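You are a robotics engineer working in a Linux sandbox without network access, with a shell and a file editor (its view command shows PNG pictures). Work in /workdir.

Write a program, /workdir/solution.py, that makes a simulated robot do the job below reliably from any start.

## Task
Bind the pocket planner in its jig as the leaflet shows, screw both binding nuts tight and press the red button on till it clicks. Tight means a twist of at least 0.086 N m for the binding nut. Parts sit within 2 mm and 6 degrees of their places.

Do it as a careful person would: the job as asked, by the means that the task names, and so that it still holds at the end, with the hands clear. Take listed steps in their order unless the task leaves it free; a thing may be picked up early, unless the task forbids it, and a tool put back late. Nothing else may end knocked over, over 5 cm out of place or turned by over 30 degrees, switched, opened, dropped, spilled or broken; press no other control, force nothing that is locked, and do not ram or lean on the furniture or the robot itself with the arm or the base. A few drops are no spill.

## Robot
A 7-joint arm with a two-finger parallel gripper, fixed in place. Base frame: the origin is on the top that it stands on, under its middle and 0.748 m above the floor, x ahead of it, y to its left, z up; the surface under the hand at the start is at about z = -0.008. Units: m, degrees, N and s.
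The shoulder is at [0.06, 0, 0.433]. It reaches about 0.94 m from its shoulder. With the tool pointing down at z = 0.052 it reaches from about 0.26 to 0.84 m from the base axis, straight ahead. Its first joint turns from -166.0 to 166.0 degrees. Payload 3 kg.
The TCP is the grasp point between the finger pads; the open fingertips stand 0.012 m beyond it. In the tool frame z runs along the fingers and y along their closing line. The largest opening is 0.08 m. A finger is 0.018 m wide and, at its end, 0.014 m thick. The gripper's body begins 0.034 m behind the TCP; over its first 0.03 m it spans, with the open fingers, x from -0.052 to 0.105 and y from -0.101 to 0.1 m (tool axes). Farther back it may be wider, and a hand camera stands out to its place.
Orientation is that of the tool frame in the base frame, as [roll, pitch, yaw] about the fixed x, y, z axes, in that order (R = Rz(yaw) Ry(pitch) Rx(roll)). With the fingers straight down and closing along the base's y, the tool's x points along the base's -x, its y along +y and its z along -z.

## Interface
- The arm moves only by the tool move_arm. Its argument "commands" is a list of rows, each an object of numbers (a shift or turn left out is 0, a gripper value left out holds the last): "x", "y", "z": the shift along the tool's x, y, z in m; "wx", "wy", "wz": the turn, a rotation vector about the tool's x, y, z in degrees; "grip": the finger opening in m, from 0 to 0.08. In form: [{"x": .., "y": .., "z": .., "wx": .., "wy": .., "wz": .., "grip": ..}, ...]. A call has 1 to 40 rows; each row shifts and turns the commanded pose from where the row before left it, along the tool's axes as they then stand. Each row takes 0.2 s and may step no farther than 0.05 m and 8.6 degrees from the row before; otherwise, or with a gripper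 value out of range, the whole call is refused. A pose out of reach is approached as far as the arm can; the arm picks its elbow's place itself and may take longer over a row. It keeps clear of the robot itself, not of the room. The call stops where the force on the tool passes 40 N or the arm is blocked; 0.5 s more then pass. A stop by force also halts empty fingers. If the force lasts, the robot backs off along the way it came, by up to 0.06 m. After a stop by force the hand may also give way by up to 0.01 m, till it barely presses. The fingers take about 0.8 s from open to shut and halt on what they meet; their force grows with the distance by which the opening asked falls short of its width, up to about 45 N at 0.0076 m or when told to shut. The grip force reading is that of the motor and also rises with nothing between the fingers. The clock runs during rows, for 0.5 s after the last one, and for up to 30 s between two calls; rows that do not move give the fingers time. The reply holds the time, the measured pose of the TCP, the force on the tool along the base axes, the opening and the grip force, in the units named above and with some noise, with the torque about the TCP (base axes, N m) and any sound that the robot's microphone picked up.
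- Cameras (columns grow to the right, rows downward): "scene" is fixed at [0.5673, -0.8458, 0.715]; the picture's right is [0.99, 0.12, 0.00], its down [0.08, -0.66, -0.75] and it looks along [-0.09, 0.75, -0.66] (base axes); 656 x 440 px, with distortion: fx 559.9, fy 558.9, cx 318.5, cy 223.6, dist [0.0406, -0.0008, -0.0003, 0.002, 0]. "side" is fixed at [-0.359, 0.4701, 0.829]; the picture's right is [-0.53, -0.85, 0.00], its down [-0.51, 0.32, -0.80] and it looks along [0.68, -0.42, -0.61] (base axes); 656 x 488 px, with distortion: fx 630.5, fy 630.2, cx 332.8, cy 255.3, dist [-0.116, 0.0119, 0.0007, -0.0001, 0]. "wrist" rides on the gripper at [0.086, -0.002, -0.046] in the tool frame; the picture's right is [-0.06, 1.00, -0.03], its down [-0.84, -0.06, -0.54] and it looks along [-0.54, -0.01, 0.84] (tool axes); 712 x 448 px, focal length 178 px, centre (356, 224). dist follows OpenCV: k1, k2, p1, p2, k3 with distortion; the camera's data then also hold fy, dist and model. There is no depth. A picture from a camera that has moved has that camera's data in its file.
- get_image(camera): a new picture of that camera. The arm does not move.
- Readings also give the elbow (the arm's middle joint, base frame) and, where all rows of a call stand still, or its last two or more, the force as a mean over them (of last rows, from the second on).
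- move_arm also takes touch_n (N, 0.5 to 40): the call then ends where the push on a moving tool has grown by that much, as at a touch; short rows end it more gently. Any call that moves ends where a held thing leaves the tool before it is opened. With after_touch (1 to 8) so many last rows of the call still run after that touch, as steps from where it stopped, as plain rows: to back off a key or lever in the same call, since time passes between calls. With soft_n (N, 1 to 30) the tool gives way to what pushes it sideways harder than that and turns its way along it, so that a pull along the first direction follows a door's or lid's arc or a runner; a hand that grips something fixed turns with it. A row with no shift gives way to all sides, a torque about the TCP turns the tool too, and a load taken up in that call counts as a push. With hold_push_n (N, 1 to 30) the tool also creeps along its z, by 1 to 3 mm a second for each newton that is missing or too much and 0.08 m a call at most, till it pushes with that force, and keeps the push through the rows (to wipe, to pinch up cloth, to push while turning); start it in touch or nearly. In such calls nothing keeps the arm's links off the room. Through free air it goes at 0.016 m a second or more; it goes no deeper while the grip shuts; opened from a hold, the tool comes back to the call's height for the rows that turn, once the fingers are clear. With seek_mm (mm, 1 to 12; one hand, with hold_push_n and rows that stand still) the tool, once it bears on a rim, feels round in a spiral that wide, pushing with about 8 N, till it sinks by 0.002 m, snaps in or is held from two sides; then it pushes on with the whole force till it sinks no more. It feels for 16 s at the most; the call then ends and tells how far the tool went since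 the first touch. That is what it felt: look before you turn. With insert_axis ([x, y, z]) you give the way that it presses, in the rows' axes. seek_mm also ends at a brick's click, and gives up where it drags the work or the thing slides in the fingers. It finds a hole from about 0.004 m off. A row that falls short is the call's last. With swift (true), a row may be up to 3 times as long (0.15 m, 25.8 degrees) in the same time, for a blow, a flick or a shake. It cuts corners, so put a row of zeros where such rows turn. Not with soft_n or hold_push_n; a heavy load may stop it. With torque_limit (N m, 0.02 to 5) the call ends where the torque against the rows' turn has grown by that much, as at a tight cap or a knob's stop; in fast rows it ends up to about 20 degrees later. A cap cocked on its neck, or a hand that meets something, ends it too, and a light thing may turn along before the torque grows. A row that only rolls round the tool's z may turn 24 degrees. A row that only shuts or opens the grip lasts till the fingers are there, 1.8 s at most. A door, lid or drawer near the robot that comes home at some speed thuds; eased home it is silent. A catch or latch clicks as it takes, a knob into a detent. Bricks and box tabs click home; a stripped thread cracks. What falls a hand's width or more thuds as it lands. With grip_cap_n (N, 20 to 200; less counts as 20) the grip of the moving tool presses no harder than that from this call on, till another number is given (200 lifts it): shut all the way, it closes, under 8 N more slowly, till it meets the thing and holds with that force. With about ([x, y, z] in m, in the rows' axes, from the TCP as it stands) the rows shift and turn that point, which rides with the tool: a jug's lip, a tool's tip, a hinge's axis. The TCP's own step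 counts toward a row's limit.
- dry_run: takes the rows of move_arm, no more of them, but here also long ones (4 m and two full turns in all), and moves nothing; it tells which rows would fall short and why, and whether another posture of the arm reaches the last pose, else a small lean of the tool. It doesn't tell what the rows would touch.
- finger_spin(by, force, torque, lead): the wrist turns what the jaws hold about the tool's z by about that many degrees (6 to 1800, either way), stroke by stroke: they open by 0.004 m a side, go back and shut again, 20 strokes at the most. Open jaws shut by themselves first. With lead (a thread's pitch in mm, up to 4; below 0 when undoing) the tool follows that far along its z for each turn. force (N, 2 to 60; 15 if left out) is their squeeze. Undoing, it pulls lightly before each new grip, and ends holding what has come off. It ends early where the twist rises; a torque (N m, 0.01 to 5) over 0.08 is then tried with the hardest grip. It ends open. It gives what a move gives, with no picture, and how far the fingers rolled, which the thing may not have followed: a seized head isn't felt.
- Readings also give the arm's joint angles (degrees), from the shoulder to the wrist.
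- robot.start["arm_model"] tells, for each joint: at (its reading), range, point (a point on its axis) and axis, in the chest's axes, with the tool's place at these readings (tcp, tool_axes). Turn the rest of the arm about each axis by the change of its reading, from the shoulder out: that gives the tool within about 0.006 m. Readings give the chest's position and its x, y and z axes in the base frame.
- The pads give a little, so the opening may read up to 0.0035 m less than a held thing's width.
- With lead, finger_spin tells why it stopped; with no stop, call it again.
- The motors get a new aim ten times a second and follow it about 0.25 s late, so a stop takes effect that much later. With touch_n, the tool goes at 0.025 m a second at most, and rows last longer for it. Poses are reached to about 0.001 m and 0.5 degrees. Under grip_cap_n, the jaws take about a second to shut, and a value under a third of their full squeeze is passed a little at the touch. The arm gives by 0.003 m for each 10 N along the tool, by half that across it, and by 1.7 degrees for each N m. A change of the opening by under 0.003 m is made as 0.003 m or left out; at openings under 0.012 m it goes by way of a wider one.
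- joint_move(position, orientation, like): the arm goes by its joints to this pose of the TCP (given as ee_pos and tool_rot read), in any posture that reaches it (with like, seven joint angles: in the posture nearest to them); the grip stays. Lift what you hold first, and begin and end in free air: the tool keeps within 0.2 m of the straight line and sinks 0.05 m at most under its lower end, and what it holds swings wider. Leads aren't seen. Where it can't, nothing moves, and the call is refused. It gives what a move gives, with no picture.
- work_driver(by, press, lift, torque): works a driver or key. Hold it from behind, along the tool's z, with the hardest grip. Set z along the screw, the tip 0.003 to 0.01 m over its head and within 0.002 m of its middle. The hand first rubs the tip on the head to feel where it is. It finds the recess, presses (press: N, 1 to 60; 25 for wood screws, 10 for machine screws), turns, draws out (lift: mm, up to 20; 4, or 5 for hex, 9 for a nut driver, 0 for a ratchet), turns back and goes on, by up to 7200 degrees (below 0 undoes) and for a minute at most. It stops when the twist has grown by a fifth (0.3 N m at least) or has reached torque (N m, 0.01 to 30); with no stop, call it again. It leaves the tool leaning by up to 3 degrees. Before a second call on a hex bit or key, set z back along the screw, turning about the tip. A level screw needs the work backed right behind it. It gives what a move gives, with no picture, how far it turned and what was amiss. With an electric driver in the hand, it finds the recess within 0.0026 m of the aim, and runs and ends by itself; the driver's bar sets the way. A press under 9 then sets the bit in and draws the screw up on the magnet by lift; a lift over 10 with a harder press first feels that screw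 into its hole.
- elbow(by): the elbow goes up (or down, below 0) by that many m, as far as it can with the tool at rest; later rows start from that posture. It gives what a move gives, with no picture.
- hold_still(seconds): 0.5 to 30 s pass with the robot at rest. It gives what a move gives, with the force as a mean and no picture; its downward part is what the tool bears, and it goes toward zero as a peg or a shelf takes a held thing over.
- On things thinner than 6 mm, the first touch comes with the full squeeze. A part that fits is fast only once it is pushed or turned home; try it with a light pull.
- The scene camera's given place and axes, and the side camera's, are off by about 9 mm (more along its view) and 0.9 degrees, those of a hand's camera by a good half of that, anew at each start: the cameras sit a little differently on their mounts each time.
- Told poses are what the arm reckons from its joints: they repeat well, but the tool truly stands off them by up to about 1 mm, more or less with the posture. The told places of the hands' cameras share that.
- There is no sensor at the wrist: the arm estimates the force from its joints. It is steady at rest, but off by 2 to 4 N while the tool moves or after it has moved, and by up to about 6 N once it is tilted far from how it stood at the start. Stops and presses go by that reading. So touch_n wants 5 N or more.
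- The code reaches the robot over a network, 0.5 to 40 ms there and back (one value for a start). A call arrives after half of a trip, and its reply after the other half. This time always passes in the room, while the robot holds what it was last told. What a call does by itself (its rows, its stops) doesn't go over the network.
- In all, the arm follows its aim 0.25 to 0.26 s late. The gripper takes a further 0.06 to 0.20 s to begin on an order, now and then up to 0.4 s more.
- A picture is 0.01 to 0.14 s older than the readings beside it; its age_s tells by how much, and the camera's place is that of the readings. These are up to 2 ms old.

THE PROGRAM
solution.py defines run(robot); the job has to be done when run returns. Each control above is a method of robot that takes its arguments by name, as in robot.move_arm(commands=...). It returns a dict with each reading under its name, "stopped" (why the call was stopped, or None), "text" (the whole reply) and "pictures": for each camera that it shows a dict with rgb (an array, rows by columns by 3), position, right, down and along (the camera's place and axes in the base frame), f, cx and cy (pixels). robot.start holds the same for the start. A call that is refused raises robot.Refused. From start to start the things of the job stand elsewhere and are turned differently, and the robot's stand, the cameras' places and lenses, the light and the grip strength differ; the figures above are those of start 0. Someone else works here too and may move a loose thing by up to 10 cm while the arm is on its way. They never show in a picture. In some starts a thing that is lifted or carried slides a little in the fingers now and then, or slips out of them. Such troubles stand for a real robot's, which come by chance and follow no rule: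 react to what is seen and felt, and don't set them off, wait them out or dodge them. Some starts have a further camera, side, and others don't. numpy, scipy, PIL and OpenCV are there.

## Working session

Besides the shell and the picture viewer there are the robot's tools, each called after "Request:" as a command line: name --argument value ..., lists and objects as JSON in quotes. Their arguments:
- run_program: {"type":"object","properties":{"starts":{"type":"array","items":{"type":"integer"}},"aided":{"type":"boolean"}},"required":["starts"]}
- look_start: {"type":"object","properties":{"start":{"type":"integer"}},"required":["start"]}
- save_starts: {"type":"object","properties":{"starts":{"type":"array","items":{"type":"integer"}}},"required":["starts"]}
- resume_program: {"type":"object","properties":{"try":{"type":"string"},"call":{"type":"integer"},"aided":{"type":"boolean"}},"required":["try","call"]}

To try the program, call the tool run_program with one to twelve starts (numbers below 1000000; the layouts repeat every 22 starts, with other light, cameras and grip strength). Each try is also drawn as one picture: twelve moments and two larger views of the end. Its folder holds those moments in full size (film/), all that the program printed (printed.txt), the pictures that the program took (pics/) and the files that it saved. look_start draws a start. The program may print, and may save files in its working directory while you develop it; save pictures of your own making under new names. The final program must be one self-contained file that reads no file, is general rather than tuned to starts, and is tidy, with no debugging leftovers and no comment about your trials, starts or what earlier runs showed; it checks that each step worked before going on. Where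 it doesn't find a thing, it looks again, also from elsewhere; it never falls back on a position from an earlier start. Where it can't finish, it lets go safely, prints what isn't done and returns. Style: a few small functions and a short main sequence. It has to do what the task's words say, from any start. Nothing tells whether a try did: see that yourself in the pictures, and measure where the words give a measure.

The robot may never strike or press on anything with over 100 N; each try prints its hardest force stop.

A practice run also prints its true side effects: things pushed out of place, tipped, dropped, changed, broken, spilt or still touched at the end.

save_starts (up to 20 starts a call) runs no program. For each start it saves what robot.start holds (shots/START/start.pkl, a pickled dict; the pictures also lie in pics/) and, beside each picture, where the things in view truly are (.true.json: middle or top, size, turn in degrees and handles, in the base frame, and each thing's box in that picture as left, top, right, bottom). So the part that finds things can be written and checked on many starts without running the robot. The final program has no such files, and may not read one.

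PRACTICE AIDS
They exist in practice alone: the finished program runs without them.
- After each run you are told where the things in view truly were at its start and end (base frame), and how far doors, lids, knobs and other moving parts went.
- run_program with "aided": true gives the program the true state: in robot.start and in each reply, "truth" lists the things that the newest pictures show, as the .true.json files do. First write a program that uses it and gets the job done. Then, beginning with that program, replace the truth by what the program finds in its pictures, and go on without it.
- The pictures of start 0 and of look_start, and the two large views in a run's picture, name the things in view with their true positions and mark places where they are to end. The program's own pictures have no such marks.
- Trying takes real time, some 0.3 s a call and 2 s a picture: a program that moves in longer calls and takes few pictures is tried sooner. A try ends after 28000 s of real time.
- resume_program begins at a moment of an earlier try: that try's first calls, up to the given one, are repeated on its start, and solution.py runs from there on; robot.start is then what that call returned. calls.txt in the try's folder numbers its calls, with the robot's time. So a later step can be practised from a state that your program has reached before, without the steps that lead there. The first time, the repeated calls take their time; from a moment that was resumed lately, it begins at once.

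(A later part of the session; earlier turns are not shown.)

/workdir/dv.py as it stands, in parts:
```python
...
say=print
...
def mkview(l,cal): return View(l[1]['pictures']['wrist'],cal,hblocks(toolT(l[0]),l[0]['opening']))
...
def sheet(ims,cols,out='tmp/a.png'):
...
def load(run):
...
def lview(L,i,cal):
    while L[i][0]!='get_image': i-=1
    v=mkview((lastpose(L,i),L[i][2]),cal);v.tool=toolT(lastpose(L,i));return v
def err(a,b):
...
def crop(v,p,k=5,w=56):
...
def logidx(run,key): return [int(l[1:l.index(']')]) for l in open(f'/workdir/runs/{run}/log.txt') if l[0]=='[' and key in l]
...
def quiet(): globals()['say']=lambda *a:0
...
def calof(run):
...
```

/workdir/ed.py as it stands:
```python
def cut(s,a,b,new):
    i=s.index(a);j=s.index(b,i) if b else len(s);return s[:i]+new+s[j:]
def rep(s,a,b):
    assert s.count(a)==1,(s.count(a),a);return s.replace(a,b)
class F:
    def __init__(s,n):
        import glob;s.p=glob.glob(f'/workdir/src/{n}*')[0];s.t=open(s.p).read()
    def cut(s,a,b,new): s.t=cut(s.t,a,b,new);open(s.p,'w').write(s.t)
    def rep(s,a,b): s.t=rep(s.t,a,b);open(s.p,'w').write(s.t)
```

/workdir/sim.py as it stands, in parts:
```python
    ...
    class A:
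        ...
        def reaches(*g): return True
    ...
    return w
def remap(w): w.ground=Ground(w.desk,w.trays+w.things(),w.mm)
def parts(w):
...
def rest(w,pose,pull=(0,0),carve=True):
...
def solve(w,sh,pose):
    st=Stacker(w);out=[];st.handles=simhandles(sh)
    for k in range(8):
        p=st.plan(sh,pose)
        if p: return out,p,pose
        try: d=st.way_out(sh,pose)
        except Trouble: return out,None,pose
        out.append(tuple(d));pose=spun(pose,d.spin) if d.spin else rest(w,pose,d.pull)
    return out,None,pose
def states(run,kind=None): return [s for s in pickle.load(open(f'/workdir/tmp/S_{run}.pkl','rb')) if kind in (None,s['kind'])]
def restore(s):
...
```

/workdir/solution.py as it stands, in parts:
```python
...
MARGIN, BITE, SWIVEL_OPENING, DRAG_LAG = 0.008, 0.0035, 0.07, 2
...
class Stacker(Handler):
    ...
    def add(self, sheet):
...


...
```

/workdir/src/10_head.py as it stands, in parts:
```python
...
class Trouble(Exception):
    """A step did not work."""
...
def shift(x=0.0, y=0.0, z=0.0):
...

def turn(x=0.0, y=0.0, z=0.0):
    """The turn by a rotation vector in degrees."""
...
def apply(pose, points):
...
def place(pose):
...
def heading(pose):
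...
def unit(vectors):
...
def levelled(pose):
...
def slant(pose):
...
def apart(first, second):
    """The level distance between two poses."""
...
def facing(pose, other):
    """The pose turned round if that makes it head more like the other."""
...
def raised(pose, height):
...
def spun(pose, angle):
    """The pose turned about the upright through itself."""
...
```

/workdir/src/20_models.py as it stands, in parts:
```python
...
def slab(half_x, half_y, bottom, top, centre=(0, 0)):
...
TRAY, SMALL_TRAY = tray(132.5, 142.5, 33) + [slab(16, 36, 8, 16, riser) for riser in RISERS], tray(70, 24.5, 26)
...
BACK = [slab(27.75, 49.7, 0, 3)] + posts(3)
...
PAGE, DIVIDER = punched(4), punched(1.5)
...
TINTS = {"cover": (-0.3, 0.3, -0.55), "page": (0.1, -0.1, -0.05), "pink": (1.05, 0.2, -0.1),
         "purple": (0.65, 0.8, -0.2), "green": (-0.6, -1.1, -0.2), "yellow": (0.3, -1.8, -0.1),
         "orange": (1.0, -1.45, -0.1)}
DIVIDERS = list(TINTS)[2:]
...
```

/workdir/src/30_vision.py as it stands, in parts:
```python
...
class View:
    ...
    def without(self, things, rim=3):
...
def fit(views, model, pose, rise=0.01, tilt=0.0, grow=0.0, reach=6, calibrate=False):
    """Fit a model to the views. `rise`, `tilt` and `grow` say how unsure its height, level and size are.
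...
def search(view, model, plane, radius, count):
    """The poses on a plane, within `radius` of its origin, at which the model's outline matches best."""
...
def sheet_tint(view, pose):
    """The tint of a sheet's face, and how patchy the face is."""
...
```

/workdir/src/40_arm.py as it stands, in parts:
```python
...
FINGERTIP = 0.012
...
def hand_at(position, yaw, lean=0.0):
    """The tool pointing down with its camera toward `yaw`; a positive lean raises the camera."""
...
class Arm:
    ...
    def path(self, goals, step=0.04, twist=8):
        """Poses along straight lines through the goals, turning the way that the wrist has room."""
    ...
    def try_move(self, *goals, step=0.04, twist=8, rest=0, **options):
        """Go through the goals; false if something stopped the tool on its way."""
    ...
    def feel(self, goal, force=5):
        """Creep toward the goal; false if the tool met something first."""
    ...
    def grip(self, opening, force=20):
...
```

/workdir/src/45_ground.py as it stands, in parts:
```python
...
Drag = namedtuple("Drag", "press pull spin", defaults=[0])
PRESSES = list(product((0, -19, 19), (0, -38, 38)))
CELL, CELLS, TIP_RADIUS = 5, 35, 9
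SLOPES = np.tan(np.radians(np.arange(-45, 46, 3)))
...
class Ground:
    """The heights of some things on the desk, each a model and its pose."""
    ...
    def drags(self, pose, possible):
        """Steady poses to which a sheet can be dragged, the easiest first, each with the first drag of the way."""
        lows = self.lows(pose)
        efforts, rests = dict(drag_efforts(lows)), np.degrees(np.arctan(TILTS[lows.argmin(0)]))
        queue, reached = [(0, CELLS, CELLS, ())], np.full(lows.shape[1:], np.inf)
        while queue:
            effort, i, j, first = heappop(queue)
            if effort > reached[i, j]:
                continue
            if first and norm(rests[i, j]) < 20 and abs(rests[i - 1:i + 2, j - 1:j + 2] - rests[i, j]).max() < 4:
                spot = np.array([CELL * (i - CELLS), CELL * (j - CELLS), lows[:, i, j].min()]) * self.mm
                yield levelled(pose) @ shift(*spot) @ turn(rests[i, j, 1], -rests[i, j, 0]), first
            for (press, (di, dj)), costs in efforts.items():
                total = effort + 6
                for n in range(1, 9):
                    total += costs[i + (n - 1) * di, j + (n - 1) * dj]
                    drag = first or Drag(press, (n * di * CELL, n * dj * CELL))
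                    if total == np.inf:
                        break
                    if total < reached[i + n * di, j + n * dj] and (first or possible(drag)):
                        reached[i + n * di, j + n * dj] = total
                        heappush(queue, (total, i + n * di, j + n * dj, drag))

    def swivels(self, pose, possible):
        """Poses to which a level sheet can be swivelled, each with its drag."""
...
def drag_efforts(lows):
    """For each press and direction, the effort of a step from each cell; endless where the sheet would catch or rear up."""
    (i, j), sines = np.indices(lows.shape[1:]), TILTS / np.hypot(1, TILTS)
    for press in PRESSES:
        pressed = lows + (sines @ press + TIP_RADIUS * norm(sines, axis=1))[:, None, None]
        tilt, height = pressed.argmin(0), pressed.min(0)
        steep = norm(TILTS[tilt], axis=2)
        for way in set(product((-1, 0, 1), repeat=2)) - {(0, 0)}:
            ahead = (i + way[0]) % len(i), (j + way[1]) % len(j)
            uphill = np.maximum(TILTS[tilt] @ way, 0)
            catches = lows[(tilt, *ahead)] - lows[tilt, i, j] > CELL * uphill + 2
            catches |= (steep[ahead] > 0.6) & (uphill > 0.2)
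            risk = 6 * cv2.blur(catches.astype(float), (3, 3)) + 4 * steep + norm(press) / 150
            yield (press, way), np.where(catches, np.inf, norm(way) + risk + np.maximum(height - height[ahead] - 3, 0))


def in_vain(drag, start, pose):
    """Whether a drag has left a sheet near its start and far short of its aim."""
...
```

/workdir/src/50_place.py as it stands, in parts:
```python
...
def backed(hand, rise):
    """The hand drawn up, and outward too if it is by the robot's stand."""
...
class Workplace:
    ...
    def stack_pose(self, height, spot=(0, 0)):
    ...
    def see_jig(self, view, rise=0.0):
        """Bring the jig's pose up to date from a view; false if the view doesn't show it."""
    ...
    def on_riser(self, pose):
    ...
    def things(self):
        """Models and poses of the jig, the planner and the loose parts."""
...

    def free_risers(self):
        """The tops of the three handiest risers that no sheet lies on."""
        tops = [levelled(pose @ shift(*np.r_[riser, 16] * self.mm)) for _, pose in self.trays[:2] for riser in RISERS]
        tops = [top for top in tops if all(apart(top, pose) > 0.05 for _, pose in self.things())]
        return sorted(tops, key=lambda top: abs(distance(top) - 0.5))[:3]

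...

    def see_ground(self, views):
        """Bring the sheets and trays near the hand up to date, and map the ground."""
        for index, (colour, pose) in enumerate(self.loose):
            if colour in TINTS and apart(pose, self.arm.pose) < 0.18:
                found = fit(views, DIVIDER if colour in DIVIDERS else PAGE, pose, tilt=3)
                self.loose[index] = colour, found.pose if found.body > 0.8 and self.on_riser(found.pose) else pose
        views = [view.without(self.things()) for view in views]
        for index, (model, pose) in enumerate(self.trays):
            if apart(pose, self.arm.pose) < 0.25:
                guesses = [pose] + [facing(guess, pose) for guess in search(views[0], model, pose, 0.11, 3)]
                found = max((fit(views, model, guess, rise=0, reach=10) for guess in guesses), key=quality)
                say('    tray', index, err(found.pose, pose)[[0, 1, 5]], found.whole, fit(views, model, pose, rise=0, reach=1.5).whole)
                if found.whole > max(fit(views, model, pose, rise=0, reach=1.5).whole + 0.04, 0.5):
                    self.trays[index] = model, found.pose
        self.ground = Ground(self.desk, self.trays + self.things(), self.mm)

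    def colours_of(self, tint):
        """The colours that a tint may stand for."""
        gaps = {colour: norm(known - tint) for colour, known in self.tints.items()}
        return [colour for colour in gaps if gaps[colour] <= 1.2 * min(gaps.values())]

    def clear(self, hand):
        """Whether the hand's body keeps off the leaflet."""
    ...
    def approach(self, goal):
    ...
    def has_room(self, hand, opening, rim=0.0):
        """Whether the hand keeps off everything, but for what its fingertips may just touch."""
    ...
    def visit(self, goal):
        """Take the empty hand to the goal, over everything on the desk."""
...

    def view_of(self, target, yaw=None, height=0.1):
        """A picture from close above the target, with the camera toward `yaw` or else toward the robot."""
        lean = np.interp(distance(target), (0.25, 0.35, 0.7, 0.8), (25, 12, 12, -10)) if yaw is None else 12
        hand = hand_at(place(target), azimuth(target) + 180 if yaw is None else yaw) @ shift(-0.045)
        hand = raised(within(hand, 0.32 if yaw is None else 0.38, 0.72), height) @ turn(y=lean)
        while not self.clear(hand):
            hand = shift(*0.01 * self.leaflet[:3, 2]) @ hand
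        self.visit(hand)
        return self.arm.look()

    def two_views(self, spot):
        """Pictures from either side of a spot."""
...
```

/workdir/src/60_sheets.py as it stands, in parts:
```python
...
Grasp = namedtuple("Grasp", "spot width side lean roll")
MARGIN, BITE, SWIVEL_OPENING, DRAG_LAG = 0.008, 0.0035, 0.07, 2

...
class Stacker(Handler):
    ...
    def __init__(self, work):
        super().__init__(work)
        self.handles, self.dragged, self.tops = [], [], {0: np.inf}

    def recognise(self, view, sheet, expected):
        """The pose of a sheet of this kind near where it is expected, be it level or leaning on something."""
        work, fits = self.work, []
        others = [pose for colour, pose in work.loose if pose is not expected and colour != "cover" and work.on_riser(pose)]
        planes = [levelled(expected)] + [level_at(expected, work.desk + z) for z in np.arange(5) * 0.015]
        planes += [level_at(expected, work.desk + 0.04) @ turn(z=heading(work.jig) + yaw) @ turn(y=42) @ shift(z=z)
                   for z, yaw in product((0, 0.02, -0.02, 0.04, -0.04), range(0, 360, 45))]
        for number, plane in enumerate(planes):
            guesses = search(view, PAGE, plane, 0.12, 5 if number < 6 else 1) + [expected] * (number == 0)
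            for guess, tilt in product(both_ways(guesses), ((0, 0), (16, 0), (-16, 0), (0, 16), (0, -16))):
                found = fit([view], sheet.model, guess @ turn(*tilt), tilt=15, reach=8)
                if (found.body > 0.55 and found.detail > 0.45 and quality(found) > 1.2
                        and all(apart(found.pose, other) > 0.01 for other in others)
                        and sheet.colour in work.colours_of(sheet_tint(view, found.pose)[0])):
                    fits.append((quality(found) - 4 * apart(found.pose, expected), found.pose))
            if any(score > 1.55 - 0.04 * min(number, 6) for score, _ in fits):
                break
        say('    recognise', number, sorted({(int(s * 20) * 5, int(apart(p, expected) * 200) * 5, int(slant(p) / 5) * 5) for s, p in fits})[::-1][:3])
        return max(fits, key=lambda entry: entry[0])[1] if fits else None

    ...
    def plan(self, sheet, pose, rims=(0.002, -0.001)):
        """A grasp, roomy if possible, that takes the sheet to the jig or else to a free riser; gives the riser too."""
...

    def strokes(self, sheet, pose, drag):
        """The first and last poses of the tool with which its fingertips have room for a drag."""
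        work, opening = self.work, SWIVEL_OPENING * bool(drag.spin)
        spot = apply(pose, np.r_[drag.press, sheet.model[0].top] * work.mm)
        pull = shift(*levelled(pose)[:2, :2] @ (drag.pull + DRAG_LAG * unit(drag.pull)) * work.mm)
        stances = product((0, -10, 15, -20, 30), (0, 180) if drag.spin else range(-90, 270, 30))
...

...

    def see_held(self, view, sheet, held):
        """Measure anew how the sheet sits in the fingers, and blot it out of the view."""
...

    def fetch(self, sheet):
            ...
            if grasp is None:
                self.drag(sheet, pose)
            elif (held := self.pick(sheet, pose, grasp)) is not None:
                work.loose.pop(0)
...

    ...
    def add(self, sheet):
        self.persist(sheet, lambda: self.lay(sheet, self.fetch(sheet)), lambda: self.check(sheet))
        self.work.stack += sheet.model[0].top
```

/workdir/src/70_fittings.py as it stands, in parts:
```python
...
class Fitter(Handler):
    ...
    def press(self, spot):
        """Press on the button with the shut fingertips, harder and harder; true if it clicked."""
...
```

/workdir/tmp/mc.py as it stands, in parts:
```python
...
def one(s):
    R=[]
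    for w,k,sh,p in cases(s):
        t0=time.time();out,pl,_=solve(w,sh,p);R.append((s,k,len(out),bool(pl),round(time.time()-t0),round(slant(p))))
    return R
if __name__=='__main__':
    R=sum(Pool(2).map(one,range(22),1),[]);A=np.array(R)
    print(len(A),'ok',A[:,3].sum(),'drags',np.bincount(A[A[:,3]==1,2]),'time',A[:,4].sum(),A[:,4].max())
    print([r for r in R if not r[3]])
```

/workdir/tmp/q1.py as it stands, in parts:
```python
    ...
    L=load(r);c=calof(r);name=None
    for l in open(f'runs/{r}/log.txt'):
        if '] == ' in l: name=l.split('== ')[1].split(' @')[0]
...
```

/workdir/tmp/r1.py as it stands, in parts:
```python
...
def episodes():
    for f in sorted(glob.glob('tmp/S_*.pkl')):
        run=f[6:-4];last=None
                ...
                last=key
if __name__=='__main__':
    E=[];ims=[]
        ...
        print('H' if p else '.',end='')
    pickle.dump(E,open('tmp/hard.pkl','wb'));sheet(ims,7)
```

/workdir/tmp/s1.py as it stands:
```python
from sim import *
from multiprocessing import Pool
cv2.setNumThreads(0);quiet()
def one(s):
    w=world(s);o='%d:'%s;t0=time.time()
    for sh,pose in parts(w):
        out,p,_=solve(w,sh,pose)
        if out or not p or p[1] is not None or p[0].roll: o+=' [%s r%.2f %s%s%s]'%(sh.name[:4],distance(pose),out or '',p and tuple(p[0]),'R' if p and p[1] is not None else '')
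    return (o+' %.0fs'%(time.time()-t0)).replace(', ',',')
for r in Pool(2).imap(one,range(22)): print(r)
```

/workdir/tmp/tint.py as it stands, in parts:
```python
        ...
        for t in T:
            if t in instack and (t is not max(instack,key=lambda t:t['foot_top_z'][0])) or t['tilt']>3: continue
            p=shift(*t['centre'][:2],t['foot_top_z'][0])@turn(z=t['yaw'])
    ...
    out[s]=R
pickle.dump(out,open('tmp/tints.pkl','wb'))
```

```bash
cd /workdir && cat > tmp/p1.py <<'E'
from ed import F
f=F('50')
f.rep('''    def free_risers(self):''','''    def tops(self):
        """The middles of the two large trays and of the jig, on their upper faces."""
        return [raised(levelled(pose), 8 * self.mm) for _, pose in self.trays[:2]] + [self.stack_pose(self.stack)]

    def free_risers(self):''')
f.cut('    def see_ground(','    def colours_of(','''    def move_tray(self, index, change):
        """Note that a tray has moved, and what lies on it."""
        model, before = self.trays[index]
        self.trays[index] = model, change @ before
        self.loose = [(colour, change @ pose if model is TRAY and apart(pose, before) < 0.14 else pose)
                      for colour, pose in self.loose]

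    def see_ground(self, views):
        """Bring the trays and sheets near the hand up to date, and map the ground."""
        bare = [view.without(self.things()) for view in views]
        for index, (model, pose) in enumerate(self.trays):
            if apart(pose, self.arm.pose) < 0.27:
                guesses = [pose] + [facing(guess, pose) for guess in search(bare[0], model, pose, 0.11, 3)]
                found = max((fit(bare, model, guess, rise=0, reach=10) for guess in guesses), key=quality)
                say('    tray', index, err(found.pose, pose)[[0, 1, 5]], found.whole, fit(bare, model, pose, rise=0, reach=1.5).whole)
                if found.whole > max(fit(bare, model, pose, rise=0, reach=1.5).whole + 0.04, 0.5):
                    self.move_tray(index, found.pose @ inv(pose))
        for index, (colour, pose) in enumerate(self.loose):
            if colour in TINTS and apart(pose, self.arm.pose) < 0.18:
                found = fit(views, DIVIDER if colour in DIVIDERS else PAGE, pose, tilt=3, reach=10)
                self.loose[index] = colour, found.pose if found.body > 0.7 and self.on_riser(found.pose) else pose
        self.map_ground()

    def map_ground(self):
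        foot = [slab(220, 20, 0, 25, (0, 20))], levelled(self.leaflet)
        self.ground = Ground(self.desk, [foot, *self.trays, *self.things()], self.mm)

''')
f.rep('''    def view_of(self''','''    def strokes(self, face, drag):
        """The first and last poses of the tool with which its fingertips have room for a drag on a face."""
        spot, opening = apply(face, np.r_[drag.press, 0] * self.mm), SWIVEL_OPENING * bool(drag.spin)
        pull = shift(*levelled(face)[:2, :2] @ (drag.pull + DRAG_LAG * unit(drag.pull)) * self.mm)
        stances = product((0, -10, 15, -20, 30), (0, 180) if drag.spin else range(-90, 270, 30))
        hands = [hand_at(spot, heading(face) + yaw, lean) @ shift(0.009 * np.sign(lean), 0, -FINGERTIP) for lean, yaw in stances]
        for hand in sorted(hands, key=strain):
            if self.has_room(hand, opening) and self.has_room(raised(pull @ spun(hand, drag.spin), 0.012), opening):
                yield hand, pull @ spun(hand, drag.spin)

    def drag(self, face, drag, force=5):
        """Press the fingertips on a thing's face and draw it along; false if the arm can't."""
        arm = self.arm
        for hand, end in self.strokes(face, drag):
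            if arm.reaches(*self.approach(raised(hand, -0.006)), raised(end, -0.006)):
                say('    stroke', 180 - slant(hand), heading(hand) - heading(face))
                self.visit(backed(hand, 0.05))
                arm.grip(SWIVEL_OPENING * bool(drag.spin))
                if arm.try_move(raised(hand, 0.008 + slant(face) / 2500), step=0.005, rest=2, touch_n=9):
                    arm.feel(raised(hand, -0.04), 5 + slant(face) / 8)
                    arm.try_move(end @ inv(hand) @ arm.aim, step=0.0015, twist=2, rest=2, hold_push_n=force)
                arm.aim = arm.pose
                arm.try_move(raised(arm.aim, 0.015), backed(arm.aim, 0.05))
                return True
        return False

    def view_of(self''')
f=F('45')
f.rep("CELL, CELLS, TIP_RADIUS = 5, 35, 9","CELL, CELLS, TIP_RADIUS, DRAG_LAG, SWIVEL_OPENING = 5, 35, 9, 2, 0.07")
f.rep("if total < reached[i + n * di, j + n * dj] and","if n > 1 and total < reached[i + n * di, j + n * dj] and")
f.rep("+ 4 * steep + norm(press) / 150","+ 3 * steep + 40 * uphill + norm(press) / 150")
f=F('60')
f.rep("MARGIN, BITE, SWIVEL_OPENING, DRAG_LAG = 0.008, 0.0035, 0.07, 2","MARGIN, BITE, AISLE = 0.008, 0.0035, 112")
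f.rep("self.handles, self.dragged, self.tops = [], [], {0: np.inf}","self.handles, self.dragged, self.homes, self.slid, self.tops = [], [], [], set(), {0: np.inf}")
f.cut('    def strokes(','    def see_held(','''    def make_room(self, pose):
        """Slide a tray or the jig away from a sheet that lies between them; false if that is of no use."""
        work, tops = self.work, self.work.tops()
        sides = [int(apart(tops[1], pose) < apart(tops[0], pose)), 2]
        across = [(inv(tops[side]) @ pose)[0, 3] / work.mm for side in sides]
        gaps = np.abs(across) - (132.5, 60)
        for side, x in zip(sides, across) if gaps[0] > -28 and gaps.sum() < AISLE - 10 else ():
            pull = -np.sign(x) * min(AISLE - gaps.sum(), 40)
            if side not in self.slid and abs(x) > 55 and work.drag(tops[side], Drag((0, 0), (pull, 0)), 10):
                say('  drag room', side, pull, gaps)
                self.slid.add(side)
                self.dragged.clear()
                work.note_slide(side, tops[side] @ shift(pull * work.mm))
                return True
        return False

    def way_out(self, sheet, pose):
        """The first drag toward a place where the sheet can be pinched; not one that has been to no avail."""
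        work = self.work
        vain = [drag for drag, start in self.dragged if in_vain(drag, start, pose)]

        def possible(drag):
            return (all(norm(unit(np.r_[drag.pull, drag.spin]) - unit(np.r_[other.pull, other.spin])) > 0.1 for other in vain)
                    and (sheet.model is not BACK or drag.press[0] > 0 or not drag.press[1])
                    and any(work.strokes(raised(pose, sheet.model[0].top * work.mm), drag)))

        for rim in 0.004, 0.001:
            for goal, drag in chain(work.ground.swivels(pose, possible), islice(work.ground.drags(pose, possible), 400)):
                if (drag.spin or apart(goal, pose) > 0.009 * max(len(vain), 1)) and self.plan(sheet, goal, [rim]):
                    say('  drag', tuple(drag), 'to', err(goal, levelled(pose)), 'tilt', np.degrees(pose[2, :2]), 'z', (pose[2, 3] - self.work.desk) / self.work.mm)
                    self.dragged.append((drag, pose))
                    return drag
        self.blocked.clear()
        self.dragged.clear()
        raise Trouble(f"the {sheet.name} is hemmed in")

    def free(self, sheet, pose):
        """Make room round a sheet that can't be pinched, or drag it to where there is some."""
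        self.homes = self.homes or self.work.tops()
        if not self.make_room(pose):
            self.work.drag(raised(pose, sheet.model[0].top * self.work.mm), self.way_out(sheet, pose))

    def tidy(self):
        """Slide the jig and the trays back to where they stood before a sheet was freed."""
        work = self.work
        for side, (top, home) in reversed(list(enumerate(zip(work.tops(), self.homes)))):
            if apart(top, home) > 0.015 and work.drag(top, Drag((0, 0), place(inv(top) @ home)[:2] / work.mm), 10):
                say('  drag home', side, err(home, top))
                work.note_slide(side, home)
        self.homes, self.slid = [], set()

''')
f.rep("                self.drag(sheet, pose)\n","                self.free(sheet, pose)\n")
f.rep("""        self.work.stack += sheet.model[0].top
""","""        self.work.stack += sheet.model[0].top
        self.tidy()
""")
f=F('50')
f.rep('''    def see_ground(self''','''    def note_slide(self, side, top):
        """Note that one of the `tops` has been slid to a new place, and look where it truly is."""
        change = shift(*(place(top) - place(self.tops()[side]))[:2])
        if side < 2:
            self.move_tray(side, change)
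            self.see_ground(self.two_views(top))
        else:
            self.jig = change @ self.jig
            self.see_jig(self.view_of(self.jig, heading(self.jig) - 90))
            self.map_ground()

    def see_ground(self''')
s=open('sim.py').read().replace("def remap(w): w.ground=Ground(w.desk,w.trays+w.things(),w.mm)","def remap(w): w.map_ground()")
s=s.replace("        try: d=st.way_out(sh,pose)\n","""        w.drag=lambda f,d,n:any(w.strokes(f,d));w.two_views=w.view_of=w.see_jig=lambda *a:0;w.see_ground=lambda v:w.map_ground();st.homes=st.homes or w.tops();w.st=st
        if st.make_room(pose):
            out.append('room');pose=rest(w,pose);continue
        try: d=st.way_out(sh,pose)
""")
open('sim.py','w').write(s)
s=open('tmp/mc.py').read().replace("round(slant(p))))\n","round(slant(p)),out.count('room')))\n        if out: w.st.tidy()\n").replace("np.bincount(A[A[:,3]==1,2])","np.bincount(A[:,2]-A[:,6]),'rooms',np.bincount(A[:,6])")
open('tmp/mc.py','w').write(s)
E
PYTHONPATH=$PYTHONPATH:. python3 tmp/p1.py; export PYTHONPATH=$PYTHONPATH:.; python3 tmp/mc.py; cat > tmp/r3.py <<'E'
from sim import *
from multiprocessing import Pool
quiet();cv2.setNumThreads(0)
E=pickle.load(open('tmp/hard.pkl','rb'))
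def one(k):
    run,s,first=E[k];w,sh,pose=restore(s);out,p,_=solve(w,sh,pose)
    return f"{run[9:]} {s['i']} {s['name'][:6]} {out} {p and tuple(p[0])}".replace(', ',',')
if __name__=='__main__':
    K=[k for k in range(len(E)) if E[k][2] or k+1==len(E) or E[k+1][2]]
    print('\n'.join(Pool(2).map(one,K,1)))
E
python3 tmp/r3.py; python3 tmp/s1.py | cut -c1-200 | tail -30
```

```text
191 ok 191 drags [171  19   1] rooms [169  13   9] time 20 4
[]
103 241 page b ['room','room',((0,0),(-10,0),0)] ((0,12,0),56,-90,0,0)
103 397 page b ['room','room'] ((0,-23,0),56,-90,0,0)
104 62 back c [] ((-19,30,18),5,-180,0,0)
104 212 pink d ['room'] ((0,23,0),56,-90,0,0)
104 272 pink d ['room',((19,0),(10,0),0)] ((22,-60.5,0),11,-90,0,0)
104 642 yellow ['room'] None
104 1312 yellow ['room','room',((-19,-38),(0,10),0),((0,38),(10,0),0)] ((0,-23,0),56,-90,0,4)
106 123 page b ['room'] ((0,0,0),56,-90,0,0)
106 483 pink d ['room'] ((0,0,0),56,-90,0,0)
107 225 pink d ['room',((0,0),(0,-10),0)] ((0,-42,0),56,-90,0,0)
107 289 pink d ['room',((0,0),(0,-10),0)] ((0,-42,0),56,-90,0,0)
109 139 pink d ['room'] ((22,-60.5,0),11,-90,0,0)
109 283 pink d ['room','room',((0,0),(-10,0),0)] ((0,12,0),56,-90,0,0)
89 211 pink d ['room','room'] ((0,0,0),56,-90,0,0)
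89 275 pink d ['room','room'] ((0,0,0),56,-90,0,0)
89 475 green  ['room','room',((0,0),(0,0),35)] ((0,-23,0),56,-90,0,0)
89 559 green  ['room','room'] ((4,-60.5,0),11,-90,0,0)
89 664 yellow [] ((-5,-60.5,0),11,-90,20,0)
89 830 front  [] ((12,0,2.5),6,-90,0,0)
89 1345 front  [] ((12,0,2.5),6,180,0,0)
91 225 page b ['room','room'] ((0,42,0),56,-90,20,0)
91 261 page b ['room','room',((19,-38),(40,0),0)] ((0,23,0),56,-90,0,0)
91 385 purple ['room'] ((13,-60.5,0),11,-90,0,0)
91 720 purple ['room',((-19,-38),(-20,0),0)] ((13,-60.5,0),11,-90,0,0)
93 670 orange [((0,0),(0,0),-20)] ((0,23,0),56,-90,20,0)
95 392 green  [] ((4,-60.5,0),11,-90,0,0)
95 646 green  [] ((4,-60.5,0),11,-90,0,0)
95 808 yellow [((0,38),(15,15),0),((0,0),(0,0),-50)] ((0,23,0),56,-90,10,0)
95 1378 yellow [((19,0),(10,10),0),((19,0),(10,0),0),((19,0),(0,-15),0),((0,-38),(0,15),0),((19,38),(10,10),0),((0,0),(0,10),0),((0,0),(0,40),0),((19,0),(0,40),0)] None
97 636 page b [((-19,-38),(-15,15),0)] ((0,0,0),56,-90,0,0)
97 895 page b ['room',((0,0),(-25,-25),0)] ((0,-42,0),56,-90,-20,0)
97 1141 page b [((0,0),(0,-20),0)] ((0,-42,0),56,-90,0,0)
0: 0s
1: 0s
2: [purp r0.18 ((0,42,0),56,-90,35,0)R] [page r0.23 ((0,0,0),56,-90,0,4)] 0s
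3: 0s
4: [purp r0.63 ((0,-23,0),56,-90,-20,4)] [page r0.79 ((0,-12,0),56,-90,0,4)] [yell r0.83 [((0,0),(0,35),0),((0,-38),(0,20),0)]((0,23,0),56,-90,20,-4)] 3s
5: [oran r0.80 [((0,0),(0,0),-20)]((0,23,0),56,-90,20,0)] 0s
6: [purp r0.23 ((0,0,0),56,90,0,-4)] 0s
7: [page r0.23 ((0,0,0),56,-90,0,4)] 0s
8: 0s
9: 0s
10: 0s
11: [page r0.53 ((0,42,0),56,-90,20,-4)R] 0s
12: [page r0.79 ((0,0,0),56,-90,0,4)] [yell r0.82 [((0,0),(0,0),35)]((0,23,0),56,-90,20,0)] [page r0.19 [((0,0),(0,0),-20)]((0,42,0),56,-90,35,0)R] 0s
13: [yell r0.80 ((0,-23,0),56,-90,-10,4)] 0s
14: 0s
15: 0s
16: 0s
17: [back r0.26 ((0,0,0),56,-90,0,4)] 0s
18: [gree r0.72 ((0,42,0),56,-90,35,4)R] [page r0.79 ((0,0,0),56,-90,0,4)] [oran r0.78 ((0,0,0),56,-90,0,4)] 0s
19: 0s
20: [page r0.22 ((0,0,0),56,-90,0,-4)] 0s
21: 0s
```

```bash
cd /workdir && export PYTHONPATH=$PYTHONPATH:.; cat > tmp/r4.py <<'E'
from sim import *
quiet();ims=[];R=[]
for f in sorted(glob.glob('tmp/S_*.pkl')):
    run=f[6:-4];seen=[]
    for s in states(run,'rec'):
        w,sh,pose=restore(s);v=mkview(s['pic'],w.arm.calibration)
        T=[t for t in s['pic'][1]['truth'] if t['name']==s['name']];e=s['expected']
        t=min(T,key=lambda t:norm((t['centre']-place(e if pose is None else pose))[:2])) if T else None
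        d=norm((t['centre']-place(e))[:2]) if t else 9
        bad=(pose is None and d<.13) or (pose is not None and (t is None or norm(t['centre']-place(pose))>(.03 if sh.model is BACK else .012)))
        if bad or (t and t['tilt']>3): R.append((run,s,t,bad))
        if bad and not any(n==s['name'] and norm(p-place(v.pose))<.02 for n,p in seen):
            seen.append((s['name'],place(v.pose)))
            im=crop(v,t['centre'] if t else place(pose),1,220).copy()
            cv2.putText(im,f"{run[9:]} {s['i']} {s['name'][:4]} {'none' if pose is None else 'WRONG'} t{t and t['tilt']} d{d*1e3:.0f}",(2,12),0,.4,(0,0,255));ims.append(im)
pickle.dump(R,open('tmp/rec.pkl','wb'));print(len(R),sum(r[3] for r in R),len(ims));sheet(ims[:32],8)
E
python3 tmp/r4.py
```

```text
256 50 28
```

View /workdir/tmp/a.png

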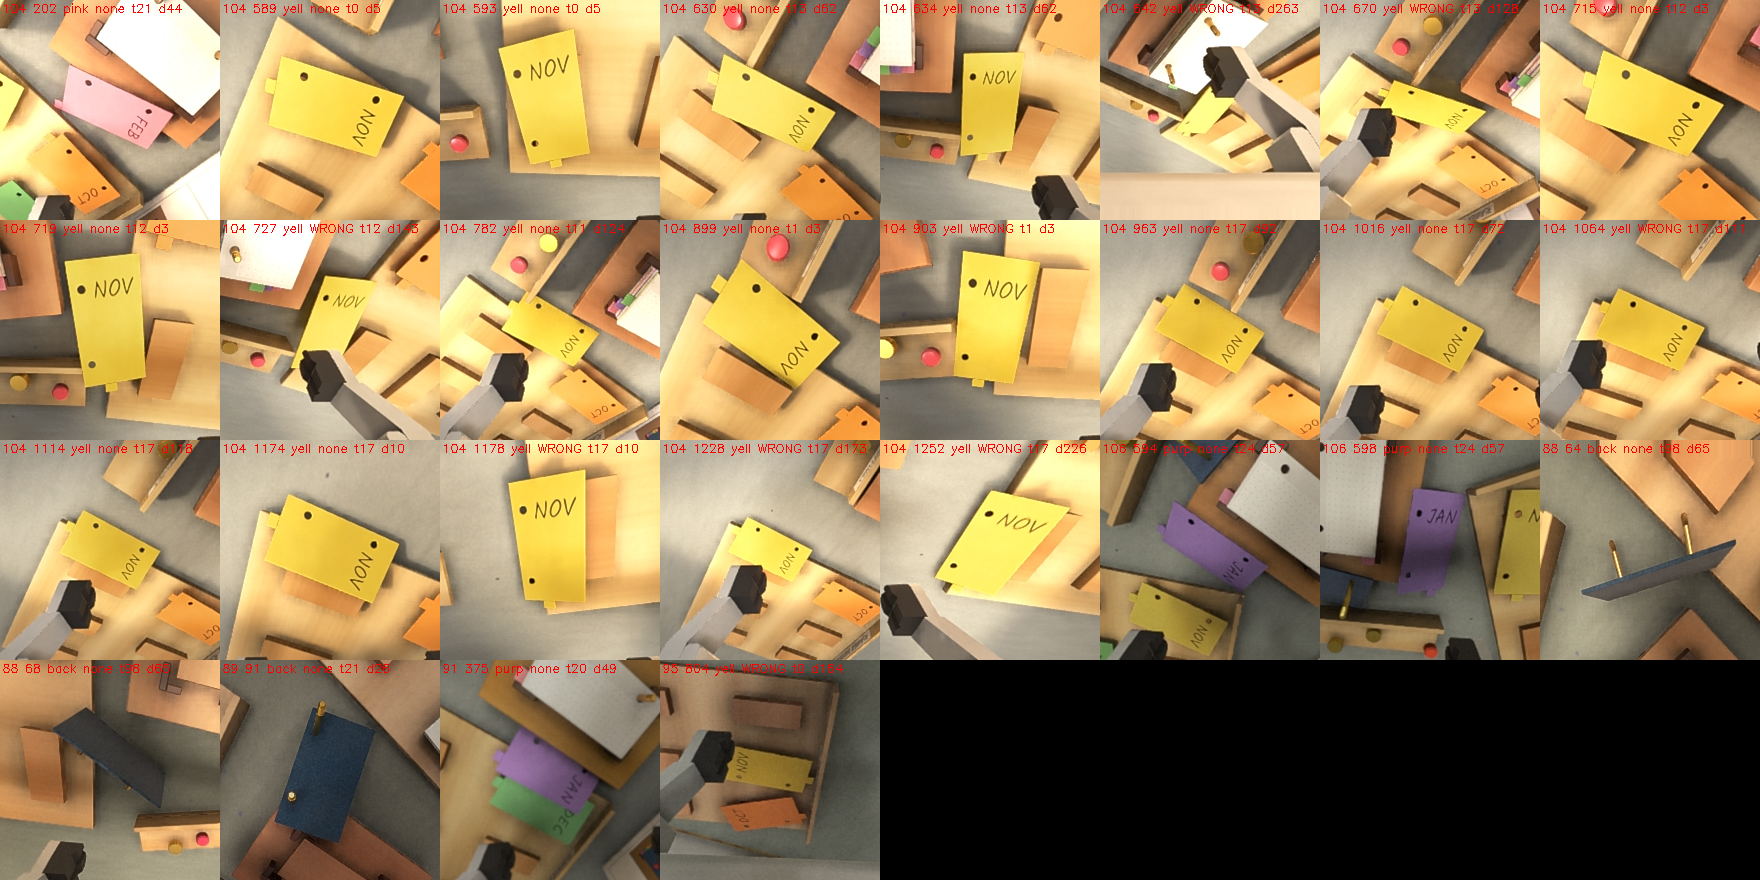

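```bash
cd /workdir && export PYTHONPATH=$PYTHONPATH:.; cat > tmp/r5.py <<'E'
from sim import *
quiet();R=pickle.load(open('tmp/rec.pkl','rb'))
for run,s,t,bad in R:
    if bad and s['i'] in (202,589,593,630,642,715,899,903,594,598,64,91,375,804):
        w,sh,pose=restore(s);v=mkview(s['pic'],w.arm.calibration)
        c=np.array([0,.004*(sh.model is DIVIDER),-.021*(sh.model is BACK)])
        f=max((fit([v],sh.model,shift(*t['centre'])@turn(t['tilt']*np.cos(a),t['tilt']*np.sin(a))@turn(z=t['yaw']+b)@shift(*c),tilt=15,reach=8) for a in np.arange(0,6.2,.4) for b in (0,180)),key=quality)
        tint=sheet_tint(v,f.pose)[0]
        print(run[9:],s['i'],sh.colour,np.round(f[1:3],2),round(slant(f.pose)),tint,w.tints[sh.colour],w.colours_of(tint),[(c,round(apart(p,f.pose)*1e3)) for c,p in w.loose if apart(p,f.pose)<.02], '' if pose is None else ('WRONG',np.round(fit([v],sh.model,pose,reach=2)[1:3],2),sheet_tint(v,pose)))
E
python3 tmp/r5.py; grep stock runs/037_start104/log.txt
```

```text
104 202 pink [0.99 1.  ] 21 [ 0.494 -0.012  0.002] [ 1.185  0.1   -0.021] ['page'] [] 
104 589 yellow [1. 1.] 0 [ 0.276 -2.106  0.002] [ 0.001 -1.264  0.002] ['orange'] [('yellow', 1)] 
104 593 yellow [0.99 1.  ] 1 [ 0.265 -1.91  -0.002] [ 0.001 -1.264  0.002] ['orange'] [('yellow', 1)] 
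104 630 yellow [1. 1.] 13 [ 0.189 -1.614  0.002] [ 0.001 -1.264  0.002] ['orange'] [] 
104 642 yellow [0.97 0.81] 12 [ 0.    -1.297  0.002] [ 0.001 -1.264  0.002] ['yellow'] [] ('WRONG', array([0.82, 0.48]), (array([ 0.82 , -0.788, -0.258], dtype=float32), np.float32(0.07220748)))
104 715 yellow [0.99 1.  ] 12 [ 0.326 -2.123  0.001] [ 0.001 -1.264  0.002] ['orange'] [('yellow', 0)] 
104 899 yellow [1. 1.] 1 [ 0.339 -2.204 -0.007] [ 0.001 -1.264  0.002] ['orange'] [('yellow', 0)] 
104 903 yellow [1. 1.] 0 [ 0.187 -1.918  0.002] [ 0.001 -1.264  0.002] ['orange'] [('yellow', 0)] ('WRONG', array([0.78, 0.7 ]), (array([ 0.76 , -0.715, -0.162], dtype=float32), np.float32(0.40190554)))
106 594 purple [0.95 0.96] 25 [ 0.537  0.743 -0.348] [ 0.547  0.729 -0.364] ['purple'] [] 
106 598 purple [0.89 0.96] 25 [ 0.506  0.705 -0.528] [ 0.547  0.729 -0.364] ['purple'] [] 
88 64 cover [0.68 0.2 ] 103 [ 0.529 -0.858 -0.023] [-0.238  0.141 -0.53 ] ['orange'] [] 
89 91 cover [0.98 0.75] 21 [-0.434  0.365 -0.725] [-0.42   0.349 -0.719] ['cover'] [('cover', 19)] 
91 375 purple [0.79 0.31] 44 [ 0.581  0.709 -0.409] [ 0.612  0.758 -0.231] ['purple'] [] 
95 804 yellow [0.97 1.  ] 0 [ 0.478 -1.794 -0.31 ] [ 0.347 -1.95  -0.057] ['yellow'] [] ('WRONG', array([0.9 , 0.42]), (array([ 0.469, -1.748, -0.329], dtype=float32), np.float32(0.05034363)))
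[34] stock 13 [('cover', 95, 60, 0.09), ('cover', 89, 58, 0.11), ('page', 96, 100, 0.13), ('page', 97, 100, 0.19), ('page', 93, 89, 0.15), ('page', 97, 97, 0.15), ('page', 84, 95, 0.14), ('pink', 90, 100, 0.19), ('purple', 90, 100, 0.31), ('green', 78, 100, 0.1), ('yellow', 92, 100, 0.62), ('orange', 74, 97, 0.54)] [(83, 27)]
```

```bash
cd /workdir && export PYTHONPATH=$PYTHONPATH:.; cat > tmp/c1.py <<'E'
from dv import *
from multiprocessing import Pool
cv2.setNumThreads(0)
def one(r):
    try: L=load(r);c=calof(r);i0=logidx(r,'stock')[0]
    except Exception as e: return []
    I=[k for k in range(len(L)) if L[k][0]=='get_image'];over=[k for k in I if k<i0][-3:];R=[];name=None;jobs=[(k,None,'over') for k in over]
    for l in open(f'runs/{r}/log.txt'):
        if '] == ' in l: name=l.split('== ')[1].split(' @')[0].strip()
        for key in 'recognise','check':
            if f'  {key} ' in l and l[0]=='[': jobs.append((max(k for k in I if k<int(l[1:l.index(']')])),name,key))
    for k,name,kind in jobs:
        v=lview(L,k,c);T=[t for t in L[k][2].get('truth') or [] if t['name'].split()[-1] in('cover','block','divider')]
        for t in T:
            d=norm((t['centre']-place(v.tool))[:2])
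            if name not in (None,t['name']) or t['tilt']>25 or (name and d>.1): continue
            if any(o is not t and norm(np.subtract(o['centre'],t['centre'])[:2])<.04 and o['foot_top_z'][0]>t['foot_top_z'][0] for o in T): continue
            p=shift(*t['centre'][:2],t['foot_top_z'][0] if 'back' in t['name'] else t['centre'][2])@turn(z=t['yaw']);tint,pa=sheet_tint(v,p)
            if pa<9: R.append((r,k,kind,'cover' if 'cover' in t['name'] else t['name'].split()[0],tint,pa))
    return R
if __name__=='__main__':
    runs=[os.path.basename(os.path.dirname(f)) for f in sorted(glob.glob('runs/0[23]*/log.pkl')) if f[5:8]>='027']
    R=sum(Pool(2,maxtasksperchild=1).map(one,runs,1),[]);pickle.dump(R,open('tmp/tints.pkl','wb'));print(len(runs),len({r[0] for r in R}),len(R))
E
time python3 tmp/c1.py; cat > tmp/c2.py <<'E'
from dv import *
R=pickle.load(open('tmp/tints.pkl','rb'))
im=np.full((900,1300,3),255,np.uint8);C=dict(cover=(120,40,0),page=(150,150,150),pink=(180,105,255),purple=(200,0,130),green=(0,160,0),yellow=(0,200,220),orange=(0,100,255))
for r,k,kind,c,t,pa in R:
    cv2.circle(im,(int(330+t[0]*200),int(250-t[1]*200)),3 if t[2]>-.01 else 1,C[c],1 if t[2]>-.01 else -1)
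    cv2.circle(im,(int(1280+t[2]*450),int(250-t[1]*200)),1,C[c],-1)
cv2.line(im,(330,0),(330,900),0);cv2.line(im,(0,250),(1300,250),0);cv2.imwrite('tmp/a.png',im)
print({c:np.percentile([x[5] for x in R if x[3]==c and x[2]!='over'],[50,99,100]).round(2) for c in C})
E
python3 tmp/c2.py
```

```text
65 61 4014
{'cover': array([0.04, 0.09, 0.12]), 'page': array([0.02, 0.08, 0.24]), 'pink': array([0.03, 0.1 , 0.13]), 'purple': array([0.02, 0.05, 0.05]), 'green': array([0.02, 0.05, 0.05]), 'yellow': array([0.03, 0.15, 0.19]), 'orange': array([0.03, 0.07, 0.08])}
real	0m12.189s
user	0m15.372s
sys	0m6.766s
```

View /workdir/tmp/a.png

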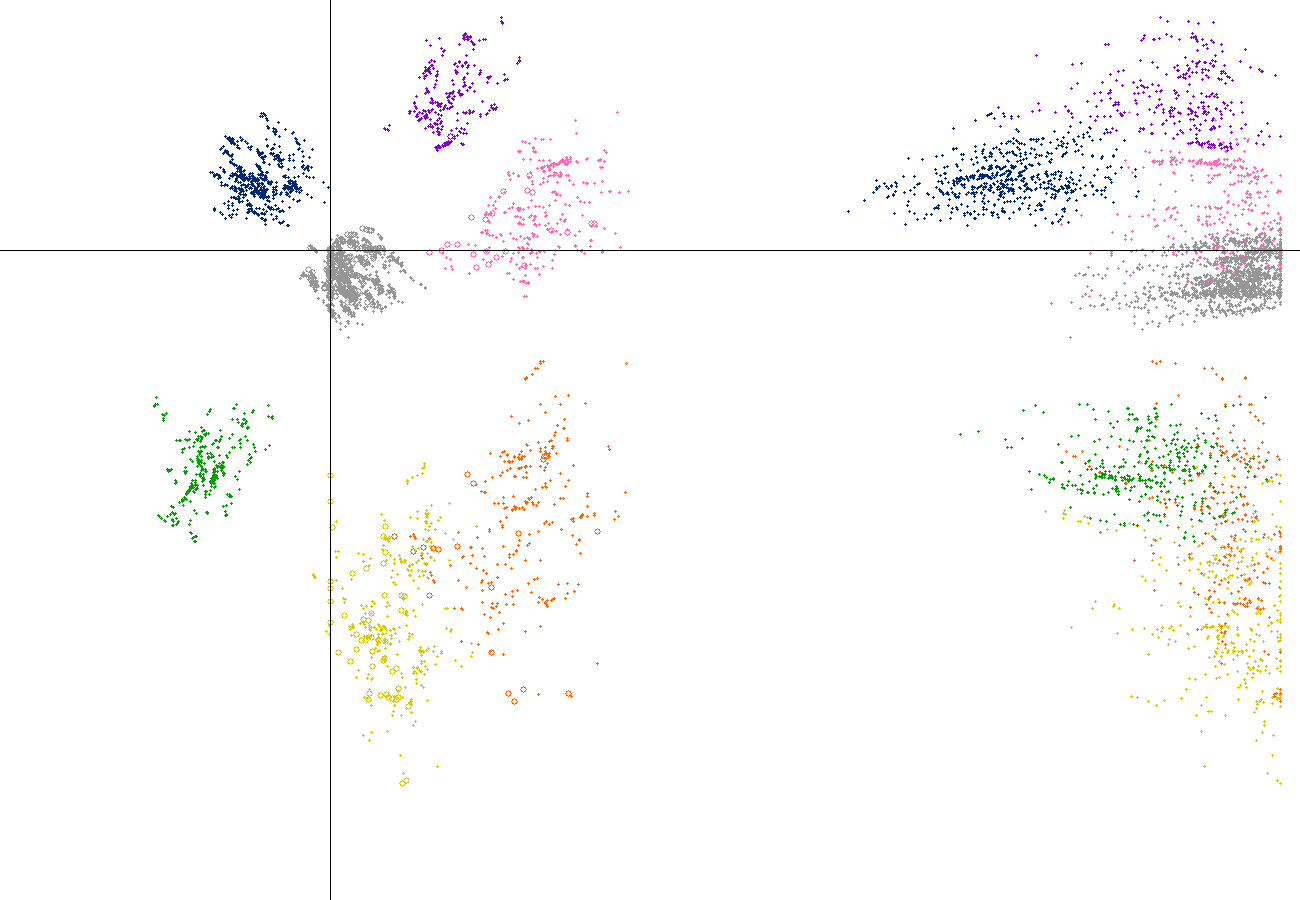

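```bash
cd /workdir && export PYTHONPATH=$PYTHONPATH:.; cat > tmp/c3.py <<'E'
from dv import *
from collections import Counter
R=pickle.load(open('tmp/tints.pkl','rb'));rng=np.random.default_rng(0);C=list(TINTS);N=np.array([TINTS[c] for c in C]);P=[]
for r in sorted({x[0] for x in R}):
    X=[x for x in R if x[0]==r];O={c:[x[4] for x in X if x[2]=='over' and x[3]==c and x[5]<.2] for c in C}
    if not all(O.values()): continue
    for _ in range(3):
        K=np.array([np.mean(O[c],0) if c in('page','cover') else O[c][rng.integers(len(O[c]))] for c in C])
        P+=[(r,K,x[4],C.index(x[3])) for x in X if x[2]!='over']
K=np.array([p[1] for p in P]);T=np.array([p[2] for p in P])[:,None];Y=np.array([p[3] for p in P]);n=np.arange(len(P))
def rep(name,A):
    rej=Counter((P[i][0][2:].replace('_start','_'),C[Y[i]][:4]) for i in n[~A[n,Y]]);A=A.copy();A[n,Y]=0
    print(name,'rej',dict(rej),'acc',dict(Counter((C[Y[i]][:3]+'>'+C[j][:3]) for i,j in zip(*np.nonzero(A)))))
print(len(P))
g=norm(K-T,axis=2);rep('now',g<=1.2*g.min(1,keepdims=True))
for w in (1,1,1),(1,.5,1),(1,.35,1):
  for mix in 0,.3:
    g=norm((K*(1-mix)+mix*N-T)*w,axis=2)
    for sl,cl in (.15,0),(.15,.25):
        rep(f'{w} {mix} {sl} {cl}',g<=g.min(1,keepdims=True)+sl+cl*(T[...,2]>-.015))
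E
python3 tmp/c3.py
```

```text
5805
now rej {('5_13', 'yell'): 2, ('7_104', 'pink'): 4, ('7_104', 'yell'): 117} acc {'yel>ora': 144, 'ora>yel': 4, 'pin>pag': 12, 'pin>pur': 6}
(1, 1, 1) 0 0.15 0 rej {('7_104', 'pink'): 3, ('7_104', 'yell'): 113} acc {'yel>ora': 164, 'pin>pag': 21, 'ora>yel': 6, 'pin>pur': 10}
(1, 1, 1) 0 0.15 0.25 rej {('7_104', 'yell'): 43} acc {'yel>ora': 165, 'pin>pag': 24, 'ora>yel': 9, 'yel>gre': 8, 'pin>pur': 15}
(1, 1, 1) 0.3 0.15 0 rej {('7_104', 'pink'): 3, ('7_104', 'yell'): 18} acc {'yel>ora': 149, 'pin>pag': 21, 'ora>yel': 6, 'yel>gre': 3, 'pin>pur': 6}
(1, 1, 1) 0.3 0.15 0.25 rej {('7_104', 'yell'): 17} acc {'yel>ora': 157, 'pin>pag': 24, 'ora>yel': 9, 'yel>gre': 10, 'pin>pur': 15}
(1, 0.5, 1) 0 0.15 0 rej {('7_104', 'pink'): 10, ('7_104', 'yell'): 77} acc {'pag>cov': 9, 'yel>ora': 142, 'pin>pur': 27, 'pin>pag': 3}
(1, 0.5, 1) 0 0.15 0.25 rej {('7_104', 'yell'): 40} acc {'pag>cov': 9, 'yel>ora': 146, 'pin>pur': 33, 'yel>pag': 3, 'yel>gre': 8, 'pag>yel': 2, 'pin>pag': 12, 'ora>yel': 3}
(1, 0.5, 1) 0.3 0.15 0 rej {('7_104', 'pink'): 9} acc {'pag>cov': 6, 'yel>ora': 99, 'pin>pur': 27, 'ora>yel': 9, 'pin>pag': 6}
(1, 0.5, 1) 0.3 0.15 0.25 rej {} acc {'pag>cov': 6, 'yel>ora': 129, 'pin>pur': 31, 'ora>yel': 12, 'pin>pag': 15, 'yel>pag': 3, 'yel>gre': 3, 'pin>ora': 7}
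(1, 0.35, 1) 0 0.15 0 rej {('1_13', 'pink'): 2, ('5_13', 'pink'): 8, ('7_104', 'pink'): 12, ('7_104', 'yell'): 68} acc {'gre>cov': 16, 'pag>pur': 21, 'pag>yel': 19, 'pag>cov': 15, 'yel>ora': 134, 'pur>pin': 1, 'pin>ora': 3, 'pin>pur': 30, 'yel>pag': 6}
(1, 0.35, 1) 0 0.15 0.25 rej {('1_13', 'pink'): 2, ('5_13', 'pink'): 8, ('7_104', 'pink'): 5, ('7_104', 'yell'): 40} acc {'gre>cov': 16, 'pag>pur': 21, 'pag>yel': 53, 'pag>cov': 15, 'yel>ora': 140, 'pur>pin': 1, 'pin>ora': 16, 'pin>pur': 36, 'yel>pag': 45, 'yel>gre': 3, 'pag>ora': 1, 'pin>pag': 9, 'pin>yel': 2, 'ora>yel': 3}
(1, 0.35, 1) 0.3 0.15 0 rej {('1_13', 'pink'): 2, ('5_13', 'pink'): 5, ('7_104', 'pink'): 10, ('7_104', 'yell'): 1} acc {'gre>cov': 21, 'pag>pur': 18, 'pag>cov': 12, 'yel>ora': 91, 'ora>pin': 4, 'pin>pur': 29, 'ora>yel': 10, 'yel>pag': 4, 'pag>yel': 6}
(1, 0.35, 1) 0.3 0.15 0.25 rej {('1_13', 'pink'): 2, ('5_13', 'pink'): 5, ('7_104', 'yell'): 1} acc {'gre>cov': 21, 'pag>pur': 18, 'pag>cov': 12, 'yel>ora': 125, 'ora>pin': 4, 'pin>pur': 33, 'ora>yel': 12, 'pag>yel': 26, 'yel>pag': 25, 'yel>gre': 3, 'pin>pag': 12, 'pin>ora': 15, 'pin>yel': 3}
```

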